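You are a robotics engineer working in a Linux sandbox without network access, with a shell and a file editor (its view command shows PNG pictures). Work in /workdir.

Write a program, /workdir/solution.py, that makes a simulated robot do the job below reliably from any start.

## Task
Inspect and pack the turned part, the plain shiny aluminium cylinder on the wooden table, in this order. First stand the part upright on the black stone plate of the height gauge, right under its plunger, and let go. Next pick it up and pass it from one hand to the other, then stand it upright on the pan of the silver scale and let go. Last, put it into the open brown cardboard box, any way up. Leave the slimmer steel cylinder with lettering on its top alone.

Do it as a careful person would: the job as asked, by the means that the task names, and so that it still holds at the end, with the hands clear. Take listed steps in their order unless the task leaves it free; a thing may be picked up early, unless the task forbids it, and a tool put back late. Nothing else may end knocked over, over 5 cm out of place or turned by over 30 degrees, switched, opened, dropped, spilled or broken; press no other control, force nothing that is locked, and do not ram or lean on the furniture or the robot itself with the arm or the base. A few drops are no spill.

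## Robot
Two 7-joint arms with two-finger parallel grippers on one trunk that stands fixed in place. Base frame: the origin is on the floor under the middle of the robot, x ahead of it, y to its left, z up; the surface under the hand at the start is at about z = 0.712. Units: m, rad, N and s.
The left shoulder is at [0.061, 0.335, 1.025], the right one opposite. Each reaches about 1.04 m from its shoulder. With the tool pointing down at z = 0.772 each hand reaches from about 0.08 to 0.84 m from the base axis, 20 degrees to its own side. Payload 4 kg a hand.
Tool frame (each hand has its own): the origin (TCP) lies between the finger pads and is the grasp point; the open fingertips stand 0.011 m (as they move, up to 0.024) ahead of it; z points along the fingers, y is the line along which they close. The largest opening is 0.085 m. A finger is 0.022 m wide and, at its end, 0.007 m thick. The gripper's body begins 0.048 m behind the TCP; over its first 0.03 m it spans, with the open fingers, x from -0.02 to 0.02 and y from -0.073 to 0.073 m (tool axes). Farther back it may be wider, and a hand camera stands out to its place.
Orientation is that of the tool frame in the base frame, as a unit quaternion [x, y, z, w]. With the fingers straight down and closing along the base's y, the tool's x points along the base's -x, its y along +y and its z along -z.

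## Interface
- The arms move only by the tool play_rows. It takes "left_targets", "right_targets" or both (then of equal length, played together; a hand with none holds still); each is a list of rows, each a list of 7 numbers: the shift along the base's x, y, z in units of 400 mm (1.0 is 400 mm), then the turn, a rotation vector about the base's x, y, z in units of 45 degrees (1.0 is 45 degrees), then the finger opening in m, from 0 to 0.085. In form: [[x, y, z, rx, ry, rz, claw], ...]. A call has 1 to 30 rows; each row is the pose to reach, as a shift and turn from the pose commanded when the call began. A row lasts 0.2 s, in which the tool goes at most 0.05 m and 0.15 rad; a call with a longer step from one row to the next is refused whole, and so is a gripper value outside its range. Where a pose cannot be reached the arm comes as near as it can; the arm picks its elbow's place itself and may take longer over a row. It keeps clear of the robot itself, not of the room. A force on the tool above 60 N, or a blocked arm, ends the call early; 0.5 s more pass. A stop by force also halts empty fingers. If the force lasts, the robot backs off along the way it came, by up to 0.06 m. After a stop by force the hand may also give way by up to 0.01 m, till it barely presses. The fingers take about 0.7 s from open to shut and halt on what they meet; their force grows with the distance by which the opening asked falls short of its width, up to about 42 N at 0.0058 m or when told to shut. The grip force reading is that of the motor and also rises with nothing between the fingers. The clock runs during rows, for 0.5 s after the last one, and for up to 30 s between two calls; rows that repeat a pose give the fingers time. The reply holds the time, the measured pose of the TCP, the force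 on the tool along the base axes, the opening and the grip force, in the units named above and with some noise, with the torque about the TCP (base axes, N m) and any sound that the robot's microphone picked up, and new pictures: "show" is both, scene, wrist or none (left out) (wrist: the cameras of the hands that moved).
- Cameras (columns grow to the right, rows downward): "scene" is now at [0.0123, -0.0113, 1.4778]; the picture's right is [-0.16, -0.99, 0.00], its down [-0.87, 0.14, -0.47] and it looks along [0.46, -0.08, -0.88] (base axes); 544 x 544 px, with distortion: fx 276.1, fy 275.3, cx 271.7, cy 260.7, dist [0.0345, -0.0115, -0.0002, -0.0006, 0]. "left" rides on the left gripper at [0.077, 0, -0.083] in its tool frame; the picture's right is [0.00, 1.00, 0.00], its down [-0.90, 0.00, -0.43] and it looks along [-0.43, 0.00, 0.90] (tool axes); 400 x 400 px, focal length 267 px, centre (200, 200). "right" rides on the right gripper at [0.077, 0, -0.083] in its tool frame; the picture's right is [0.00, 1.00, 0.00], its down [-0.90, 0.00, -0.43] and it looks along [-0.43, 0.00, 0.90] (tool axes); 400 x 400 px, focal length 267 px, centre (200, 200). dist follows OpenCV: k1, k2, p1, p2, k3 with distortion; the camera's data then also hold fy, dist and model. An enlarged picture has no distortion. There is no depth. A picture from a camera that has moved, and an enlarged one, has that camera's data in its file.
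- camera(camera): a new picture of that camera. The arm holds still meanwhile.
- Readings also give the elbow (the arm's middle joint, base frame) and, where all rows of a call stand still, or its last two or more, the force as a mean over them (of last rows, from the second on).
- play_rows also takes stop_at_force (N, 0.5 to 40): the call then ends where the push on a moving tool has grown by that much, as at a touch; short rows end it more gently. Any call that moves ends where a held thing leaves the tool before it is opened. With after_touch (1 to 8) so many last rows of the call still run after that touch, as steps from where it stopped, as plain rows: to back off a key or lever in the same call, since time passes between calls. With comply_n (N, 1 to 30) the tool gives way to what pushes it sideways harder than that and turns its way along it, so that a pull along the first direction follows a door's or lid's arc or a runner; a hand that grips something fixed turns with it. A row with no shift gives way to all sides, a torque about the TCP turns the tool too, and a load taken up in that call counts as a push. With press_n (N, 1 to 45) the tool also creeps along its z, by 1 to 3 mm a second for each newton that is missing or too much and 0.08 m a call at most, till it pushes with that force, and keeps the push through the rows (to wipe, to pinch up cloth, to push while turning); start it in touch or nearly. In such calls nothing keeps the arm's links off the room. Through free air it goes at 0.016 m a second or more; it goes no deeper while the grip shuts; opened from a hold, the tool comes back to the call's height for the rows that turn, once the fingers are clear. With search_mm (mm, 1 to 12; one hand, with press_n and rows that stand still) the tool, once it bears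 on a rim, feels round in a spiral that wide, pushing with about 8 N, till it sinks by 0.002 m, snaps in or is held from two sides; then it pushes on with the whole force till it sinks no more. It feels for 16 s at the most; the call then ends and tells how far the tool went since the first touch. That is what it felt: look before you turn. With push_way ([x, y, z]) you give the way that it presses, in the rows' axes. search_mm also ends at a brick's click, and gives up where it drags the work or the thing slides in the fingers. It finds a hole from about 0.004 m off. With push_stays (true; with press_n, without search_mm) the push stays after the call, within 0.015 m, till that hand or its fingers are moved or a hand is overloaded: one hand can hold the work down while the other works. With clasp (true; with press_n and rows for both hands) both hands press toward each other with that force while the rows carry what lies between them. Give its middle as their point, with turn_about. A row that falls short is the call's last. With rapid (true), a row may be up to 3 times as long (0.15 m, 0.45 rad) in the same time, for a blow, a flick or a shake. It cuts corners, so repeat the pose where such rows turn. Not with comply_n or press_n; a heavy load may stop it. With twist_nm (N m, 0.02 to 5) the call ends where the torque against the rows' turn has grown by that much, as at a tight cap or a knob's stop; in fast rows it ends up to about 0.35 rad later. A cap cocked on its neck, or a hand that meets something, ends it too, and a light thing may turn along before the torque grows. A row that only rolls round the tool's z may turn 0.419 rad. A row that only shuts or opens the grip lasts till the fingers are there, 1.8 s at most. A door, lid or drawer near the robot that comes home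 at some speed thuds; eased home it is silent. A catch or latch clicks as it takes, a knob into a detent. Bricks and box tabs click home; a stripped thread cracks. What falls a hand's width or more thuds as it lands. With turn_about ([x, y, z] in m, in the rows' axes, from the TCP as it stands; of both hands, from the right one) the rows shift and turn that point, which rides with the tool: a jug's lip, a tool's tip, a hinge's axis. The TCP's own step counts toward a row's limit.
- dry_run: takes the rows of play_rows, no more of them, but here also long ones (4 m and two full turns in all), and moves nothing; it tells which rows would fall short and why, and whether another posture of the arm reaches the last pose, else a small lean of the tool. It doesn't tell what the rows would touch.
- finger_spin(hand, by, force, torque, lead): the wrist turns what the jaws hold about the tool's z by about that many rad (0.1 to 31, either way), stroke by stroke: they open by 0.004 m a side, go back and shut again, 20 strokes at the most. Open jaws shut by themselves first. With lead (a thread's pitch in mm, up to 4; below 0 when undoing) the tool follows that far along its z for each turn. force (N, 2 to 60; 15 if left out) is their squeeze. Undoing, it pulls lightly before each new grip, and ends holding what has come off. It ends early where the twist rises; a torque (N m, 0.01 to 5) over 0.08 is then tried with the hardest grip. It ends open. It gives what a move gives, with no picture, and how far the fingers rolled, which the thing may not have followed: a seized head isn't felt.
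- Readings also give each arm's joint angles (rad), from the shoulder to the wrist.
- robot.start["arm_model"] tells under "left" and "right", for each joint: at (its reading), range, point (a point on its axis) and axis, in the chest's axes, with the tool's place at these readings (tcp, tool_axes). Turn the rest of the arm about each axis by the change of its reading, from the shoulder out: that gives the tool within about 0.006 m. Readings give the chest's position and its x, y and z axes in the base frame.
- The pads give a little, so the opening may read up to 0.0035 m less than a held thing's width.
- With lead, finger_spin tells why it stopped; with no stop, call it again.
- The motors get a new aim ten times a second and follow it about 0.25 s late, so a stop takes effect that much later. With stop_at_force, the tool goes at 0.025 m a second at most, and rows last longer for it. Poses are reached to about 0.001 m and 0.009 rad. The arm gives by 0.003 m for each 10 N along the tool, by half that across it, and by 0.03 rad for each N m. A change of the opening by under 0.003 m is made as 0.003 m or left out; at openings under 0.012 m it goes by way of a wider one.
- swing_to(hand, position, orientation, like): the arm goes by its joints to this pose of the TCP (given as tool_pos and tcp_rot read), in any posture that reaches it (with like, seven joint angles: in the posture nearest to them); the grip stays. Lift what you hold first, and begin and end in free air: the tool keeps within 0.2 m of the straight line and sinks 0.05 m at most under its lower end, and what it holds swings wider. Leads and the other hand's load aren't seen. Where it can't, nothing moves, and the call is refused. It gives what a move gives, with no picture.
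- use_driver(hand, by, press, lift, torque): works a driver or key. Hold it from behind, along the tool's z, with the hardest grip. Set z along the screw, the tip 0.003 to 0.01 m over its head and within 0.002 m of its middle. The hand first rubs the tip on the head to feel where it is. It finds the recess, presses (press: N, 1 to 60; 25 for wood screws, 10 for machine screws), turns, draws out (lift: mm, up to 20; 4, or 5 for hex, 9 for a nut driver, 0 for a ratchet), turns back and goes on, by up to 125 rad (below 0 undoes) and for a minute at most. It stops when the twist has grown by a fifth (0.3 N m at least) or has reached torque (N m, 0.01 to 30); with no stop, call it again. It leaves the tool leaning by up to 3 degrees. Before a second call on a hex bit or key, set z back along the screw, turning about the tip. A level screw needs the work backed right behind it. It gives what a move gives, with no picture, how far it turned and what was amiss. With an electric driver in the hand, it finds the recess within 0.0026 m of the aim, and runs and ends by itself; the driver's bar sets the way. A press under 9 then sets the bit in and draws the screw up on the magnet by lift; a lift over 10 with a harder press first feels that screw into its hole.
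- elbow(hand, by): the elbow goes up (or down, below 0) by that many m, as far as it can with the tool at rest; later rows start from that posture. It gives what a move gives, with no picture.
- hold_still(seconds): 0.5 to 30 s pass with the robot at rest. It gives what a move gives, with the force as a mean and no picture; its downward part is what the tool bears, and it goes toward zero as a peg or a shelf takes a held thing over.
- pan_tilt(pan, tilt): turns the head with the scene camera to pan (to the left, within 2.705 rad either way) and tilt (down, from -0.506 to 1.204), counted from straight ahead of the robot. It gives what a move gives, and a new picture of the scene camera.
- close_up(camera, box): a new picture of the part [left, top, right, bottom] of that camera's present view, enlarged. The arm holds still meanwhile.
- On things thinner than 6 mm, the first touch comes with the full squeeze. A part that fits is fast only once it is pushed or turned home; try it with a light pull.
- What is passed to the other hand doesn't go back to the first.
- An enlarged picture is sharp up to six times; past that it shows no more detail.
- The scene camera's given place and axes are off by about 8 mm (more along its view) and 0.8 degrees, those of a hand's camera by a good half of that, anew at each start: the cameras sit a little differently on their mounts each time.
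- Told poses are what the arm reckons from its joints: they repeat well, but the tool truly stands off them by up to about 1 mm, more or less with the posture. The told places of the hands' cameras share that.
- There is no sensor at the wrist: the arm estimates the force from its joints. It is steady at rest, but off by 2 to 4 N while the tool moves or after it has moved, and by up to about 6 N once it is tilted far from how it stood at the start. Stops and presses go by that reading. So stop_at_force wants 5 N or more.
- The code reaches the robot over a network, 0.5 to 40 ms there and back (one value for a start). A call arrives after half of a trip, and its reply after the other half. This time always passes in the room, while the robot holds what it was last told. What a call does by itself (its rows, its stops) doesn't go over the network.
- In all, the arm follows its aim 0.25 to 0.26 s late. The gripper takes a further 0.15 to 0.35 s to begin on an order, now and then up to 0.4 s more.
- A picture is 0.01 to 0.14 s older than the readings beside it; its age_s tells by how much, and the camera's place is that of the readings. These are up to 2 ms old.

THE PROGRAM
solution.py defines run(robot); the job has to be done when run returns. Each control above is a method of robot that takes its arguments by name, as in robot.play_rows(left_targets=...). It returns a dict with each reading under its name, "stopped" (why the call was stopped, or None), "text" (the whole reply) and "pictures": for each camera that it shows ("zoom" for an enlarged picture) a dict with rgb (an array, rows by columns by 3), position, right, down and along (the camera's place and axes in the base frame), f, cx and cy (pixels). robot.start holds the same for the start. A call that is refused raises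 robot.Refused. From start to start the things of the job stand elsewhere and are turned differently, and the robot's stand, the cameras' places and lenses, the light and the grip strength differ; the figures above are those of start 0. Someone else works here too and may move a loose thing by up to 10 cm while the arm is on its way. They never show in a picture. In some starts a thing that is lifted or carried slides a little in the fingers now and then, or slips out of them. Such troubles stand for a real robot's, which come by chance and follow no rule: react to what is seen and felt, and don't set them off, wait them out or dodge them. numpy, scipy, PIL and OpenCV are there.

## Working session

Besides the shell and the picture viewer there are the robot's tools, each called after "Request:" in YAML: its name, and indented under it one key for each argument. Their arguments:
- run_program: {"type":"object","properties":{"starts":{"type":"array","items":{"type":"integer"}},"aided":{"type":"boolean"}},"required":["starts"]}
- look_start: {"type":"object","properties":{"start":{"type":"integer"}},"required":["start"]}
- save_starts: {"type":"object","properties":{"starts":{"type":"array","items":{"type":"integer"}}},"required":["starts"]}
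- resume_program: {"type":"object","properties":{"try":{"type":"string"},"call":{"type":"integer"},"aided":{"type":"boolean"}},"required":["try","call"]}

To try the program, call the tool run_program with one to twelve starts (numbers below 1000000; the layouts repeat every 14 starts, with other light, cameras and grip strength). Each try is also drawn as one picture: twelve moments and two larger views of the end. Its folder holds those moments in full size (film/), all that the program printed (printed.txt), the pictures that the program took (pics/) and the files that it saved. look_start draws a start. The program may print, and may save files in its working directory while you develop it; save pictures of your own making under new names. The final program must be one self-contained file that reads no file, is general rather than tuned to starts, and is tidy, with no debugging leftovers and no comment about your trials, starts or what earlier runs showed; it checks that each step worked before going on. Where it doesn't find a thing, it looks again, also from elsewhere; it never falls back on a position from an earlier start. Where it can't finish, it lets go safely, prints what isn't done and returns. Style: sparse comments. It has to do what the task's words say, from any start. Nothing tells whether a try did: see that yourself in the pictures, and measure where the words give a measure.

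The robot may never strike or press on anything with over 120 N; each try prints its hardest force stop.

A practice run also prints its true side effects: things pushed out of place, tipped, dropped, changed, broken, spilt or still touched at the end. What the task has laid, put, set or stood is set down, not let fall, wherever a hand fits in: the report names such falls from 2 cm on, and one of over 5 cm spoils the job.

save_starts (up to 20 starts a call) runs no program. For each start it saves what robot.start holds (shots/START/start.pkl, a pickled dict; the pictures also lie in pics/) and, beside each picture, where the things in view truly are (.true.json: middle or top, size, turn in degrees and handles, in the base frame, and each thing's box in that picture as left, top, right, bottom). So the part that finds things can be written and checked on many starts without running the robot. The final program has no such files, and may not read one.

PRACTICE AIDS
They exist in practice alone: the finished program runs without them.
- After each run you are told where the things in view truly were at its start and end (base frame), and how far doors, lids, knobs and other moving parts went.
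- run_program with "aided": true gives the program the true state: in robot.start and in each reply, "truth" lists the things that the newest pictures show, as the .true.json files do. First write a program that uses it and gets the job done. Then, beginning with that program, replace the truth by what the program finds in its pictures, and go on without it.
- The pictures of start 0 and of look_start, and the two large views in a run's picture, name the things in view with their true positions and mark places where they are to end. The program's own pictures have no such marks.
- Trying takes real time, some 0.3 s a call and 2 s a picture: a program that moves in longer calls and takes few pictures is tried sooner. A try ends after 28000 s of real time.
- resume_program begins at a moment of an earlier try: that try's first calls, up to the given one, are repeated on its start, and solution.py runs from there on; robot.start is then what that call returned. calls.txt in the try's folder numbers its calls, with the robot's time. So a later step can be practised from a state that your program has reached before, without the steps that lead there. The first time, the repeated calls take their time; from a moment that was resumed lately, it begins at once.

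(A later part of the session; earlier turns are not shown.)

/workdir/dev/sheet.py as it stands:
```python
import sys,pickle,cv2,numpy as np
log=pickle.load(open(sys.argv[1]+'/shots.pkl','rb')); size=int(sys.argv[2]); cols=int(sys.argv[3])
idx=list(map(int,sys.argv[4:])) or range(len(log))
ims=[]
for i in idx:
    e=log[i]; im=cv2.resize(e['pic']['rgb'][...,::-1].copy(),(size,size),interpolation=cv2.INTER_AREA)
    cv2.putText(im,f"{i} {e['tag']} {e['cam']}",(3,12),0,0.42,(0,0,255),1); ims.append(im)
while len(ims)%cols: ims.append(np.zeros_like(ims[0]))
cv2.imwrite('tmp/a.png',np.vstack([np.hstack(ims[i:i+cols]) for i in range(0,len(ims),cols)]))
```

Request:
run_program:
  starts: [1,2,3,4,5,6,7,8,9,10,11,13]
  aided: true

```text
start 1: the program ran to its end; ended at 204 s after 128 calls; force stops 0; side effects: none; picture: runs/008_start1/film.png
truly, at the start (base frame, m): turned aluminium part middle [0.603, -0.043, 0.746], turned -99.0 degrees; measuring spot top [0.755, 0.305, 0.752], turned 180.0 degrees; bench scale pan top [0.74, -0.113, 0.73], turned 180.0 degrees; small shipping box middle [0.402, -0.347, 0.751], turned -90.0 degrees; steel setting master middle [0.4, 0.285, 0.746], turned 180.0 degrees; bench scale tare button middle [0.685, -0.009, 0.731], slid to -0.0 (shut 0.0, open 0.002)
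truly, at the end (base frame, m): turned aluminium part middle [0.401, -0.348, 0.75], turned -55.0 degrees; measuring spot top [0.755, 0.305, 0.752], turned 180.0 degrees; bench scale pan top [0.74, -0.113, 0.73], turned 180.0 degrees; small shipping box middle [0.402, -0.347, 0.751], turned -90.0 degrees; steel setting master middle [0.4, 0.285, 0.746], turned 180.0 degrees; zero button middle [0.742, 0.317, 0.89], slid to -0.0 (shut 0.0, open 0.004)
truly, parts that move: bench scale tare button slides from 0 (shut) to 2 (open) mm: -0 at the start, -0 to -0 on the way, -0 at the end; zero button slides from 0 (shut) to 4 (open) mm: -0 at the start, -0 to -0 on the way, -0 at the end; gauge plunger slides from 0 (shut) to 10 (open) mm: -0 at the start, -0 to 0.9 on the way, -0 at the end
DONE

start 2: the program crashed; ended at 44 s after 20 calls; force stops 0; side effects: none; picture: runs/008_start2/film.png
truly, at the start (base frame, m): turned aluminium part middle [0.389, 0.088, 0.746], turned 89.0 degrees; measuring spot top [0.705, 0.206, 0.752], turned 180.0 degrees; bench scale pan top [0.69, -0.212, 0.73], turned 180.0 degrees; small shipping box middle [0.325, -0.085, 0.751], turned 141.0 degrees; zero button middle [0.692, 0.218, 0.89], slid to -0.0 (shut 0.0, open 0.004); steel setting master middle [0.35, 0.186, 0.746], turned 180.0 degrees; gauge plunger middle [0.71, 0.206, 0.831], slid to -0.0 (shut 0.0, open 0.01); height gauge middle [0.67, 0.206, 0.832], turned 180.0 degrees; bench scale tare button middle [0.635, -0.108, 0.731], slid to -0.0 (shut 0.0, open 0.002)
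truly, at the end (base frame, m): turned aluminium part middle [0.389, 0.088, 0.746], turned 89.0 degrees; measuring spot top [0.705, 0.206, 0.752], turned 180.0 degrees; bench scale pan top [0.69, -0.212, 0.73], turned 180.0 degrees; small shipping box middle [0.325, -0.085, 0.751], turned 141.0 degrees; zero button middle [0.692, 0.218, 0.89], slid to -0.0 (shut 0.0, open 0.004); gauge plunger middle [0.71, 0.206, 0.831], slid to -0.0 (shut 0.0, open 0.01); height gauge middle [0.67, 0.206, 0.832], turned 180.0 degrees; steel setting master middle [0.35, 0.186, 0.746], turned 180.0 degrees; bench scale tare button middle [0.635, -0.108, 0.731], slid to -0.0 (shut 0.0, open 0.002)
truly, parts that move: zero button slides from 0 (shut) to 4 (open) mm: -0 at the start, -0 to -0 on the way, -0 at the end; gauge plunger slides from 0 (shut) to 10 (open) mm: -0 at the start, -0 to -0 on the way, -0 at the end; bench scale tare button slides from 0 (shut) to 2 (open) mm: -0 at the start, -0 to -0 on the way, -0 at the end
Traceback (most recent call last):
  File "solution.py", line 701, in run
    job.run()
    ~~~~~~~^^
  File "solution.py", line 689, in run
    self.gauge_part()
    ~~~~~~~~~~~~~~~^^
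  File "solution.py", line 588, in gauge_part
    self.onto_plate()
    ~~~~~~~~~~~~~~~^^
  File "solution.py", line 572, in onto_plate
    R = self.take(arm, lambda: self.top_grip(arm, rest, headings, 0.043), 0.14)
  File "solution.py", line 511, in take
    path, posture = choose()
                    ~~~~~~^^
  File "solution.py", line 572, in <lambda>
    R = self.take(arm, lambda: self.top_grip(arm, rest, headings, 0.043), 0.14)
                               ~~~~~~~~~~~~~^^^^^^^^^^^^^^^^^^^^^^^^^^^^
  File "solution.py", line 482, in top_grip
    route = self.route(pose, end, pose.R.T @ (foot - pose.p))
  File "solution.py", line 446, in route
    fragile = {name: self.things[name] for name in ("master",)}
                     ~~~~~~~~~~~^^^^^^
KeyError: 'master'

start 3: the program ran to its end; ended at 120 s after 69 calls; force stops 0; side effects: none; picture: runs/008_start3/film.png
truly, at the start (base frame, m): turned aluminium part middle [0.375, 0.069, 0.746], turned 5.0 degrees; measuring spot top [0.705, 0.236, 0.752], turned 180.0 degrees; bench scale pan top [0.69, -0.182, 0.73], turned 180.0 degrees; small shipping box middle [0.442, -0.278, 0.751], turned -157.0 degrees; zero button middle [0.692, 0.248, 0.89], slid to -0.0 (shut 0.0, open 0.004); gauge plunger middle [0.71, 0.236, 0.831], slid to -0.0 (shut 0.0, open 0.01); height gauge middle [0.67, 0.236, 0.832], turned 180.0 degrees; steel setting master middle [0.35, 0.216, 0.746], turned 180.0 degrees; bench scale middle [0.69, -0.164, 0.721], turned 180.0 degrees; bench scale tare button middle [0.635, -0.078, 0.731], slid to -0.0 (shut 0.0, open 0.002)
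truly, at the end (base frame, m): turned aluminium part middle [0.554, 0.094, 0.746], turned -10.0 degrees; measuring spot top [0.705, 0.236, 0.752], turned 180.0 degrees; bench scale pan top [0.69, -0.182, 0.73], turned 180.0 degrees; small shipping box middle [0.442, -0.278, 0.751], turned -157.0 degrees; bench scale tare button middle [0.635, -0.078, 0.731], slid to -0.0 (shut 0.0, open 0.002); height gauge middle [0.67, 0.236, 0.832], turned 180.0 degrees; gauge plunger middle [0.71, 0.236, 0.831], slid to -0.0 (shut 0.0, open 0.01); steel setting master middle [0.35, 0.216, 0.746], turned 180.0 degrees; bench scale middle [0.69, -0.164, 0.721], turned 180.0 degrees; zero button middle [0.692, 0.248, 0.89], slid to -0.0 (shut 0.0, open 0.004)
truly, parts that move: zero button slides from 0 (shut) to 4 (open) mm: -0 at the start, -0 to -0 on the way, -0 at the end; gauge plunger slides from 0 (shut) to 10 (open) mm: -0 at the start, -0 to 0.8 on the way, -0 at the end; bench scale tare button slides from 0 (shut) to 2 (open) mm: -0 at the start, -0 to -0 on the way, -0 at the end
TROUBLE the part slipped out of the left hand stopped in row 10 (left hand): the held thing left the tool; the commanded pose is now the measured one None

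start 4: the program crashed; ended at 44 s after 20 calls; force stops 0; side effects: none; picture: runs/008_start4/film.png
truly, at the start (base frame, m): turned aluminium part middle [0.418, -0.076, 0.746], turned 132.0 degrees; measuring spot top [0.685, 0.22, 0.752], turned -180.0 degrees; bench scale pan top [0.67, -0.198, 0.73], turned 180.0 degrees; small shipping box middle [0.425, -0.354, 0.751], turned -23.0 degrees; steel setting master middle [0.33, 0.2, 0.746], turned 180.0 degrees; bench scale tare button middle [0.615, -0.094, 0.731], slid to -0.0 (shut 0.0, open 0.002); height gauge middle [0.65, 0.22, 0.832], turned -180.0 degrees; bench scale middle [0.67, -0.18, 0.721], turned 180.0 degrees
truly, at the end (base frame, m): turned aluminium part middle [0.418, -0.076, 0.746], turned 132.0 degrees; measuring spot top [0.685, 0.22, 0.752], turned -180.0 degrees; bench scale pan top [0.67, -0.198, 0.73], turned 180.0 degrees; small shipping box middle [0.425, -0.354, 0.751], turned -23.0 degrees; zero button middle [0.672, 0.232, 0.89], slid to -0.0 (shut 0.0, open 0.004); gauge plunger middle [0.69, 0.22, 0.831], slid to -0.0 (shut 0.0, open 0.01); height gauge middle [0.65, 0.22, 0.832], turned -180.0 degrees; steel setting master middle [0.33, 0.2, 0.746], turned 180.0 degrees; bench scale tare button middle [0.615, -0.094, 0.731], slid to -0.0 (shut 0.0, open 0.002)
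truly, parts that move: bench scale tare button slides from 0 (shut) to 2 (open) mm: -0 at the start, -0 to -0 on the way, -0 at the end; zero button slides from 0 (shut) to 4 (open) mm: -0 at the start, -0 to -0 on the way, -0 at the end; gauge plunger slides from 0 (shut) to 10 (open) mm: -0 at the start, -0 to -0 on the way, -0 at the end
Traceback (most recent call last):
  File "solution.py", line 701, in run
    job.run()
    ~~~~~~~^^
  File "solution.py", line 689, in run
    self.gauge_part()
    ~~~~~~~~~~~~~~~^^
  File "solution.py", line 588, in gauge_part
    self.onto_plate()
    ~~~~~~~~~~~~~~~^^
  File "solution.py", line 572, in onto_plate
    R = self.take(arm, lambda: self.top_grip(arm, rest, headings, 0.043), 0.14)
  File "solution.py", line 511, in take
    path, posture = choose()
                    ~~~~~~^^
  File "solution.py", line 572, in <lambda>
    R = self.take(arm, lambda: self.top_grip(arm, rest, headings, 0.043), 0.14)
                               ~~~~~~~~~~~~~^^^^^^^^^^^^^^^^^^^^^^^^^^^^
  File "solution.py", line 482, in top_grip
    route = self.route(pose, end, pose.R.T @ (foot - pose.p))
  File "solution.py", line 446, in route
    fragile = {name: self.things[name] for name in ("master",)}
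                     ~~~~~~~~~~~^^^^^^
KeyError: 'master'

start 5: the program ran to its end; ended at 194 s after 123 calls; force stops 0; side effects: none; picture: runs/008_start5/film.png
truly, at the start (base frame, m): turned aluminium part middle [0.555, 0.156, 0.746], turned 138.0 degrees; measuring spot top [0.855, 0.374, 0.752], turned 180.0 degrees; bench scale pan top [0.84, -0.044, 0.73], turned 180.0 degrees; small shipping box middle [0.446, -0.223, 0.751], turned -128.0 degrees; steel setting master middle [0.5, 0.354, 0.746], turned 180.0 degrees; bench scale tare button middle [0.785, 0.06, 0.731], slid to -0.0 (shut 0.0, open 0.002); gauge plunger middle [0.86, 0.374, 0.831], slid to -0.0 (shut 0.0, open 0.01); height gauge middle [0.82, 0.374, 0.832], turned 180.0 degrees
truly, at the end (base frame, m): turned aluminium part middle [0.446, -0.223, 0.75], turned -36.0 degrees; measuring spot top [0.855, 0.374, 0.752], turned 180.0 degrees; bench scale pan top [0.84, -0.044, 0.73], turned 180.0 degrees; small shipping box middle [0.446, -0.223, 0.751], turned -128.0 degrees; steel setting master middle [0.5, 0.354, 0.746], turned 180.0 degrees
truly, parts that move: bench scale tare button slides from 0 (shut) to 2 (open) mm: -0 at the start, -0 to -0 on the way, -0 at the end; gauge plunger slides from 0 (shut) to 10 (open) mm: -0 at the start, -0 to 0.8 on the way, -0 at the end; zero button slides from 0 (shut) to 4 (open) mm: -0 at the start, -0 to -0 on the way, -0 at the end
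DONE

start 6: the program ran to its end; ended at 191 s after 126 calls; force stops 0; side effects: none; picture: runs/008_start6/film.png
truly, at the start (base frame, m): turned aluminium part middle [0.562, 0.087, 0.746], turned -179.0 degrees; measuring spot top [0.705, 0.288, 0.752], turned 180.0 degrees; bench scale pan top [0.69, -0.13, 0.73], turned 180.0 degrees; small shipping box middle [0.398, -0.386, 0.751], turned -76.0 degrees; steel setting master middle [0.35, 0.268, 0.746], turned 180.0 degrees; bench scale tare button middle [0.635, -0.026, 0.731], slid to -0.0 (shut 0.0, open 0.002); height gauge middle [0.67, 0.288, 0.832], turned 180.0 degrees
truly, at the end (base frame, m): turned aluminium part middle [0.398, -0.386, 0.75], turned 57.0 degrees; measuring spot top [0.705, 0.288, 0.752], turned 180.0 degrees; bench scale pan top [0.69, -0.13, 0.73], turned 180.0 degrees; small shipping box middle [0.398, -0.386, 0.751], turned -76.0 degrees; zero button middle [0.692, 0.3, 0.89], slid to -0.0 (shut 0.0, open 0.004); steel setting master middle [0.35, 0.268, 0.746], turned 180.0 degrees
truly, parts that move: bench scale tare button slides from 0 (shut) to 2 (open) mm: -0 at the start, -0 to -0 on the way, -0 at the end; zero button slides from 0 (shut) to 4 (open) mm: -0 at the start, -0 to -0 on the way, -0 at the end; gauge plunger slides from 0 (shut) to 10 (open) mm: -0 at the start, -0 to 0.8 on the way, -0 at the end
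DONE

start 7: the program crashed; ended at 43 s after 20 calls; force stops 0; side effects: none; picture: runs/008_start7/film.png
truly, at the start (base frame, m): turned aluminium part middle [0.497, -0.051, 0.746], turned -179.0 degrees; measuring spot top [0.724, 0.12, 0.752], turned 180.0 degrees; bench scale pan top [0.709, -0.298, 0.73], turned 180.0 degrees; small shipping box middle [0.383, -0.327, 0.751], turned 91.0 degrees; steel setting master middle [0.369, 0.1, 0.746], turned 180.0 degrees; zero button middle [0.711, 0.132, 0.89], slid to -0.0 (shut 0.0, open 0.004); gauge plunger middle [0.729, 0.12, 0.831], slid to -0.0 (shut 0.0, open 0.01); bench scale middle [0.709, -0.28, 0.721], turned 180.0 degrees; bench scale tare button middle [0.654, -0.194, 0.731], slid to -0.0 (shut 0.0, open 0.002); height gauge middle [0.689, 0.12, 0.832], turned 180.0 degrees
truly, at the end (base frame, m): turned aluminium part middle [0.497, -0.051, 0.746], turned -179.0 degrees; measuring spot top [0.724, 0.12, 0.752], turned 180.0 degrees; bench scale pan top [0.709, -0.298, 0.73], turned 180.0 degrees; small shipping box middle [0.383, -0.327, 0.751], turned 91.0 degrees; zero button middle [0.711, 0.132, 0.89], slid to -0.0 (shut 0.0, open 0.004); gauge plunger middle [0.729, 0.12, 0.831], slid to -0.0 (shut 0.0, open 0.01); height gauge middle [0.689, 0.12, 0.832], turned 180.0 degrees; steel setting master middle [0.369, 0.1, 0.746], turned 180.0 degrees; bench scale tare button middle [0.654, -0.194, 0.731], slid to -0.0 (shut 0.0, open 0.002)
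truly, parts that move: zero button slides from 0 (shut) to 4 (open) mm: -0 at the start, -0 to -0 on the way, -0 at the end; gauge plunger slides from 0 (shut) to 10 (open) mm: -0 at the start, -0 to -0 on the way, -0 at the end; bench scale tare button slides from 0 (shut) to 2 (open) mm: -0 at the start, -0 to -0 on the way, -0 at the end
Traceback (most recent call last):
  File "solution.py", line 701, in run
    job.run()
    ~~~~~~~^^
  File "solution.py", line 689, in run
    self.gauge_part()
    ~~~~~~~~~~~~~~~^^
  File "solution.py", line 588, in gauge_part
    self.onto_plate()
    ~~~~~~~~~~~~~~~^^
  File "solution.py", line 572, in onto_plate
    R = self.take(arm, lambda: self.top_grip(arm, rest, headings, 0.043), 0.14)
  File "solution.py", line 511, in take
    path, posture = choose()
                    ~~~~~~^^
  File "solution.py", line 572, in <lambda>
    R = self.take(arm, lambda: self.top_grip(arm, rest, headings, 0.043), 0.14)
                               ~~~~~~~~~~~~~^^^^^^^^^^^^^^^^^^^^^^^^^^^^
  File "solution.py", line 482, in top_grip
    route = self.route(pose, end, pose.R.T @ (foot - pose.p))
  File "solution.py", line 446, in route
    fragile = {name: self.things[name] for name in ("master",)}
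                     ~~~~~~~~~~~^^^^^^
KeyError: 'master'

start 8: the program crashed; ended at 38 s after 20 calls; force stops 0; side effects: none; picture: runs/008_start8/film.png
truly, at the start (base frame, m): turned aluminium part middle [0.726, -0.092, 0.746], turned -146.0 degrees; measuring spot top [0.887, 0.22, 0.752], turned 180.0 degrees; bench scale pan top [0.872, -0.198, 0.73], turned 180.0 degrees; small shipping box middle [0.441, -0.146, 0.751], turned -172.0 degrees; steel setting master middle [0.532, 0.2, 0.746], turned 180.0 degrees
truly, at the end (base frame, m): turned aluminium part middle [0.726, -0.092, 0.746], turned -146.0 degrees; measuring spot top [0.887, 0.22, 0.752], turned 180.0 degrees; bench scale pan top [0.872, -0.198, 0.73], turned 180.0 degrees; small shipping box middle [0.441, -0.146, 0.751], turned -172.0 degrees; zero button middle [0.874, 0.232, 0.89], slid to -0.0 (shut 0.0, open 0.004); gauge plunger middle [0.892, 0.22, 0.831], slid to -0.0 (shut 0.0, open 0.01); height gauge middle [0.852, 0.22, 0.832], turned 180.0 degrees; steel setting master middle [0.532, 0.2, 0.746], turned 180.0 degrees; bench scale tare button middle [0.817, -0.094, 0.731], slid to -0.0 (shut 0.0, open 0.002)
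truly, parts that move: bench scale tare button slides from 0 (shut) to 2 (open) mm: -0 at the start, -0 to -0 on the way, -0 at the end; zero button slides from 0 (shut) to 4 (open) mm: -0 at the start, -0 to -0 on the way, -0 at the end; gauge plunger slides from 0 (shut) to 10 (open) mm: -0 at the start, -0 to -0 on the way, -0 at the end
Traceback (most recent call last):
  File "solution.py", line 701, in run
    job.run()
    ~~~~~~~^^
  File "solution.py", line 689, in run
    self.gauge_part()
    ~~~~~~~~~~~~~~~^^
  File "solution.py", line 588, in gauge_part
    self.onto_plate()
    ~~~~~~~~~~~~~~~^^
  File "solution.py", line 572, in onto_plate
    R = self.take(arm, lambda: self.top_grip(arm, rest, headings, 0.043), 0.14)
  File "solution.py", line 511, in take
    path, posture = choose()
                    ~~~~~~^^
  File "solution.py", line 572, in <lambda>
    R = self.take(arm, lambda: self.top_grip(arm, rest, headings, 0.043), 0.14)
                               ~~~~~~~~~~~~~^^^^^^^^^^^^^^^^^^^^^^^^^^^^
  File "solution.py", line 482, in top_grip
    route = self.route(pose, end, pose.R.T @ (foot - pose.p))
  File "solution.py", line 446, in route
    fragile = {name: self.things[name] for name in ("master",)}
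                     ~~~~~~~~~~~^^^^^^
KeyError: 'master'

start 9: the program crashed; ended at 42 s after 20 calls; force stops 0; side effects: none; picture: runs/008_start9/film.png
truly, at the start (base frame, m): turned aluminium part middle [0.389, -0.009, 0.746], turned 121.0 degrees; measuring spot top [0.755, 0.098, 0.752], turned -180.0 degrees; bench scale pan top [0.74, -0.32, 0.73], turned 180.0 degrees; small shipping box middle [0.445, -0.276, 0.751], turned -63.0 degrees; steel setting master middle [0.4, 0.078, 0.746], turned 180.0 degrees; zero button middle [0.742, 0.11, 0.89], slid to -0.0 (shut 0.0, open 0.004); bench scale tare button middle [0.685, -0.216, 0.731], slid to -0.0 (shut 0.0, open 0.002); gauge plunger middle [0.76, 0.098, 0.831], slid to -0.0 (shut 0.0, open 0.01); bench scale middle [0.74, -0.302, 0.721], turned 180.0 degrees; height gauge middle [0.72, 0.098, 0.832], turned -180.0 degrees
truly, at the end (base frame, m): turned aluminium part middle [0.389, -0.009, 0.746], turned 121.0 degrees; measuring spot top [0.755, 0.098, 0.752], turned -180.0 degrees; bench scale pan top [0.74, -0.32, 0.73], turned 180.0 degrees; small shipping box middle [0.445, -0.276, 0.751], turned -63.0 degrees; zero button middle [0.742, 0.11, 0.89], slid to -0.0 (shut 0.0, open 0.004); gauge plunger middle [0.76, 0.098, 0.831], slid to -0.0 (shut 0.0, open 0.01); height gauge middle [0.72, 0.098, 0.832], turned -180.0 degrees; steel setting master middle [0.4, 0.078, 0.746], turned 180.0 degrees; bench scale tare button middle [0.685, -0.216, 0.731], slid to -0.0 (shut 0.0, open 0.002)
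truly, parts that move: zero button slides from 0 (shut) to 4 (open) mm: -0 at the start, -0 to -0 on the way, -0 at the end; bench scale tare button slides from 0 (shut) to 2 (open) mm: -0 at the start, -0 to -0 on the way, -0 at the end; gauge plunger slides from 0 (shut) to 10 (open) mm: -0 at the start, -0 to -0 on the way, -0 at the end
Traceback (most recent call last):
  File "solution.py", line 701, in run
    job.run()
    ~~~~~~~^^
  File "solution.py", line 689, in run
    self.gauge_part()
    ~~~~~~~~~~~~~~~^^
  File "solution.py", line 588, in gauge_part
    self.onto_plate()
    ~~~~~~~~~~~~~~~^^
  File "solution.py", line 572, in onto_plate
    R = self.take(arm, lambda: self.top_grip(arm, rest, headings, 0.043), 0.14)
  File "solution.py", line 511, in take
    path, posture = choose()
                    ~~~~~~^^
  File "solution.py", line 572, in <lambda>
    R = self.take(arm, lambda: self.top_grip(arm, rest, headings, 0.043), 0.14)
                               ~~~~~~~~~~~~~^^^^^^^^^^^^^^^^^^^^^^^^^^^^
  File "solution.py", line 482, in top_grip
    route = self.route(pose, end, pose.R.T @ (foot - pose.p))
  File "solution.py", line 446, in route
    fragile = {name: self.things[name] for name in ("master",)}
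                     ~~~~~~~~~~~^^^^^^
KeyError: 'master'

start 10: the program crashed; ended at 41 s after 20 calls; force stops 0; side effects: none; picture: runs/008_start10/film.png
truly, at the start (base frame, m): turned aluminium part middle [0.401, -0.086, 0.746], turned 76.0 degrees; measuring spot top [0.755, 0.115, 0.752], turned -180.0 degrees; bench scale pan top [0.74, -0.303, 0.73], turned 180.0 degrees; small shipping box middle [0.438, -0.324, 0.751], turned -59.0 degrees; steel setting master middle [0.4, 0.095, 0.746], turned 180.0 degrees; gauge plunger middle [0.76, 0.115, 0.831], slid to -0.0 (shut 0.0, open 0.01)
truly, at the end (base frame, m): turned aluminium part middle [0.401, -0.086, 0.746], turned 76.0 degrees; measuring spot top [0.755, 0.115, 0.752], turned -180.0 degrees; bench scale pan top [0.74, -0.303, 0.73], turned 180.0 degrees; small shipping box middle [0.438, -0.324, 0.751], turned -59.0 degrees; zero button middle [0.742, 0.127, 0.89], slid to -0.0 (shut 0.0, open 0.004); gauge plunger middle [0.76, 0.115, 0.831], slid to -0.0 (shut 0.0, open 0.01); height gauge middle [0.72, 0.115, 0.832], turned -180.0 degrees; steel setting master middle [0.4, 0.095, 0.746], turned 180.0 degrees; bench scale tare button middle [0.685, -0.199, 0.731], slid to -0.0 (shut 0.0, open 0.002)
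truly, parts that move: gauge plunger slides from 0 (shut) to 10 (open) mm: -0 at the start, -0 to -0 on the way, -0 at the end; bench scale tare button slides from 0 (shut) to 2 (open) mm: -0 at the start, -0 to -0 on the way, -0 at the end; zero button slides from 0 (shut) to 4 (open) mm: -0 at the start, -0 to -0 on the way, -0 at the end
Traceback (most recent call last):
  File "solution.py", line 701, in run
    job.run()
    ~~~~~~~^^
  File "solution.py", line 689, in run
    self.gauge_part()
    ~~~~~~~~~~~~~~~^^
  File "solution.py", line 588, in gauge_part
    self.onto_plate()
    ~~~~~~~~~~~~~~~^^
  File "solution.py", line 572, in onto_plate
    R = self.take(arm, lambda: self.top_grip(arm, rest, headings, 0.043), 0.14)
  File "solution.py", line 511, in take
    path, posture = choose()
                    ~~~~~~^^
  File "solution.py", line 572, in <lambda>
    R = self.take(arm, lambda: self.top_grip(arm, rest, headings, 0.043), 0.14)
                               ~~~~~~~~~~~~~^^^^^^^^^^^^^^^^^^^^^^^^^^^^
  File "solution.py", line 482, in top_grip
    route = self.route(pose, end, pose.R.T @ (foot - pose.p))
  File "solution.py", line 446, in route
    fragile = {name: self.things[name] for name in ("master",)}
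                     ~~~~~~~~~~~^^^^^^
KeyError: 'master'

start 11: the program ran to its end; ended at 65 s after 45 calls; force stops 0; side effects: part is still touched; picture: runs/008_start11/film.png
truly, at the start (base frame, m): turned aluminium part middle [0.691, 0.118, 0.746], turned 179.0 degrees; measuring spot top [0.805, 0.252, 0.752], turned 180.0 degrees; bench scale pan top [0.79, -0.166, 0.73], turned 180.0 degrees; small shipping box middle [0.495, -0.216, 0.751], turned 173.0 degrees; steel setting master middle [0.45, 0.232, 0.746], turned 180.0 degrees; bench scale tare button middle [0.735, -0.062, 0.731], slid to -0.0 (shut 0.0, open 0.002); bench scale middle [0.79, -0.148, 0.721], turned 180.0 degrees; zero button middle [0.792, 0.264, 0.89], slid to -0.0 (shut 0.0, open 0.004)
truly, at the end (base frame, m): turned aluminium part middle [0.687, 0.256, 0.798], turned 168.0 degrees; measuring spot top [0.805, 0.252, 0.752], turned 180.0 degrees; bench scale pan top [0.79, -0.166, 0.73], turned 180.0 degrees; small shipping box middle [0.495, -0.216, 0.751], turned 173.0 degrees; zero button middle [0.792, 0.264, 0.89], slid to -0.0 (shut 0.0, open 0.004); height gauge middle [0.77, 0.252, 0.832], turned 180.0 degrees; gauge plunger middle [0.81, 0.252, 0.831], slid to -0.0 (shut 0.0, open 0.01); steel setting master middle [0.45, 0.232, 0.746], turned 180.0 degrees; bench scale tare button middle [0.735, -0.062, 0.731], slid to -0.0 (shut 0.0, open 0.002)
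truly, parts that move: bench scale tare button slides from 0 (shut) to 2 (open) mm: -0 at the start, -0 to -0 on the way, -0 at the end; zero button slides from 0 (shut) to 4 (open) mm: -0 at the start, -0 to -0 on the way, -0 at the end; gauge plunger slides from 0 (shut) to 10 (open) mm: -0 at the start, -0 to -0 on the way, -0 at the end
TROUBLE the part did not come to rest where it should stopped in row 1 (left hand): the force on the tool changed by as much as was asked; the commanded pose now lies on the row's line, as far along as the tool got None

start 13: the program crashed; ended at 43 s after 20 calls; force stops 0; side effects: none; picture: runs/008_start13/film.png
truly, at the start (base frame, m): turned aluminium part middle [0.45, -0.044, 0.746], turned -140.0 degrees; measuring spot top [0.717, 0.22, 0.752], turned 180.0 degrees; bench scale pan top [0.702, -0.198, 0.73], turned 180.0 degrees; small shipping box middle [0.307, -0.445, 0.751], turned 81.0 degrees; steel setting master middle [0.362, 0.2, 0.746], turned 180.0 degrees; bench scale tare button middle [0.647, -0.094, 0.731], slid to -0.0 (shut 0.0, open 0.002); height gauge middle [0.682, 0.22, 0.832], turned 180.0 degrees; bench scale middle [0.702, -0.18, 0.721], turned 180.0 degrees
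truly, at the end (base frame, m): turned aluminium part middle [0.45, -0.044, 0.746], turned -140.0 degrees; measuring spot top [0.717, 0.22, 0.752], turned 180.0 degrees; bench scale pan top [0.702, -0.198, 0.73], turned 180.0 degrees; small shipping box middle [0.307, -0.445, 0.751], turned 81.0 degrees; zero button middle [0.704, 0.232, 0.89], slid to -0.0 (shut 0.0, open 0.004); gauge plunger middle [0.722, 0.22, 0.831], slid to -0.0 (shut 0.0, open 0.01); height gauge middle [0.682, 0.22, 0.832], turned 180.0 degrees; steel setting master middle [0.362, 0.2, 0.746], turned 180.0 degrees; bench scale tare button middle [0.647, -0.094, 0.731], slid to -0.0 (shut 0.0, open 0.002)
truly, parts that move: bench scale tare button slides from 0 (shut) to 2 (open) mm: -0 at the start, -0 to -0 on the way, -0 at the end; zero button slides from 0 (shut) to 4 (open) mm: -0 at the start, -0 to -0 on the way, -0 at the end; gauge plunger slides from 0 (shut) to 10 (open) mm: -0 at the start, -0 to -0 on the way, -0 at the end
Traceback (most recent call last):
  File "solution.py", line 701, in run
    job.run()
    ~~~~~~~^^
  File "solution.py", line 689, in run
    self.gauge_part()
    ~~~~~~~~~~~~~~~^^
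  File "solution.py", line 588, in gauge_part
    self.onto_plate()
    ~~~~~~~~~~~~~~~^^
  File "solution.py", line 572, in onto_plate
    R = self.take(arm, lambda: self.top_grip(arm, rest, headings, 0.043), 0.14)
  File "solution.py", line 511, in take
    path, posture = choose()
                    ~~~~~~^^
  File "solution.py", line 572, in <lambda>
    R = self.take(arm, lambda: self.top_grip(arm, rest, headings, 0.043), 0.14)
                               ~~~~~~~~~~~~~^^^^^^^^^^^^^^^^^^^^^^^^^^^^
  File "solution.py", line 482, in top_grip
    route = self.route(pose, end, pose.R.T @ (foot - pose.p))
  File "solution.py", line 446, in route
    fragile = {name: self.things[name] for name in ("master",)}
                     ~~~~~~~~~~~^^^^^^
KeyError: 'master'
```

```bash
cd /workdir; for d in $(ls -d runs/0* | tail -12); do echo "== $d"; grep -E "MOVED|STOPPED|again|refused" $d/log.txt | cut -c1-250; grep "^hold" $d/log.txt | python3 -c "
import sys,re
for l in sys.stdin:
    v=[float(x) for x in re.search(r'\[(.*?)\]',l).group(1).split()]
    if max(map(abs,v))>0.0025 or 'tilt 0 ' not in l: print(l.strip())
"; done
```

```text
== runs/008_start1
MOVED part [0.003 0.094 0.   ] tcp [ 0.6034 -0.0431  0.815 ] t 48.5
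take again [0.003 0.094 0.   ]
hold right [ 0.0001  0.0002 -0.0009] tilt 1 open 0.0648 F [-3.   1.7 -4.8] t 134.3
== runs/008_start10
== runs/008_start11
MOVED part [-0.047 -0.056  0.   ] tcp [0.6918 0.1174 0.8146] t 47.0
take again [-0.047 -0.056  0.   ]
hold left [ 0.0006 -0.     -0.0386] tilt 0 open 0.0647 F [ 0.6 -0.9 -7.1] t 60.4
hold left [ 0.0208 -0.0235  0.0072] tilt 75 open 0.0647 F [ 0.1 -1.6  0.2] t 62.5
hold left [-0.003   0.0043 -0.0159] tilt 53 open 0.0647 F [ 0.7 -0.1 -3.3] t 64.9
== runs/008_start13
== runs/008_start2
== runs/008_start3
STOPPED stopped in row 10 (left hand): the held thing left the tool; the commanded pose is now the measured one 0.0243
hold left [ 0.0007 -0.0013  0.0004] tilt 1 open 0.0648 F [ 0.  -0.8 -5.3] t 58.9
== runs/008_start4
== runs/008_start5
== runs/008_start6
MOVED part [ 0.045 -0.025  0.   ] tcp [0.5249 0.3427 0.8105] t 75.2
take again [ 0.045 -0.025  0.   ]
hold left [ 0.0002 -0.0005 -0.0001] tilt 1 open 0.0648 F [ 0.6  0.2 -7.3] t 57.8
== runs/008_start7
== runs/008_start8
== runs/008_start9
```

```bash
cd /workdir; cut -c1-150 runs/008_start11/log.txt | tail -9; tail -n +22 runs/008_start11/calls.txt | tr '\n' ';'; echo; tail -4 runs/008_start3/log.txt | cut -c1-150; python3 dev/sheet.py runs/008_start11 300 5 10 11 12 13 14 15 16 17 18 19
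```

```text
top grip left [ 90.     -69.0098] True 0.02 [ 0.1756  1.0506 -0.5069  0.7034  0.4377  1.4591  0.7074]
MOVED part [-0.047 -0.056  0.   ] tcp [0.6918 0.1174 0.8146] t 47.0
take again [-0.047 -0.056  0.   ]
top grip left [ 90.     -25.0855] True 0.02 [ 0.242   0.9845 -0.529   0.8629  0.4421  1.383  -0.2051]
grip 0.0647 31.0 [ 0.3 -1.5 -0.7]
hold left [ 0.0006 -0.     -0.0386] tilt 0 open 0.0647 F [ 0.6 -0.9 -7.1] t 60.4
hold left [ 0.0208 -0.0235  0.0072] tilt 75 open 0.0647 F [ 0.1 -1.6  0.2] t 62.5
set down True [-0.     -0.0003  0.0079] [ 0.7 -0.1 -3.3]
hold left [-0.003   0.0043 -0.0159] tilt 53 open 0.0647 F [ 0.7 -0.1 -3.3] t 64.9
22 44.2 s swing_to;23 45.4 s play_rows;24 45.4 s camera;25 47.0 s play_rows;26 47.0 s camera;27 48.1 s play_rows;28 51.6 s swing_to;29 52.3 s play_rows;30 52.3 s camera;31 53.9 s play_rows;32 53.9 s camera;33 56.9 s play_rows;34 56.9 s camera;35 58.6 s play_rows;36 60.4 s play_rows;37 60.4 s camera;38 62.5 s play_rows;39 62.6 s camera;40 63.7 s play_rows;41 64.9 s play_rows;42 64.9 s camera;43 65.0 s camera;44 65.0 s camera;45 65.0 s camera;
slid [0.0004 0.0002 0.    ] [ 1.8 -0.4 -0.1]
meeting [0.54  0.03  0.757] [-70.  62.  30.] [ 0.008   0.8392 -0.599   1.2273 -0.06    1.1304 -1.6241]
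hold left [-0.0001  0.0003 -0.0002] tilt 0 open 0.0643 F [ 0.7 -0.7 -5.1] t 117.5
STOPPED stopped in row 10 (left hand): the held thing left the tool; the commanded pose is now the measured one 0.0243Traceback (most recent call last):
  File "/workdir/dev/sheet.py", line 6, in <module>
    e=log[i]; im=cv2.resize(e['pic']['rgb'][...,::-1].copy(),(size,size),interpolation=cv2.INTER_AREA)
      ~~~^^^
IndexError: list index out of range
```

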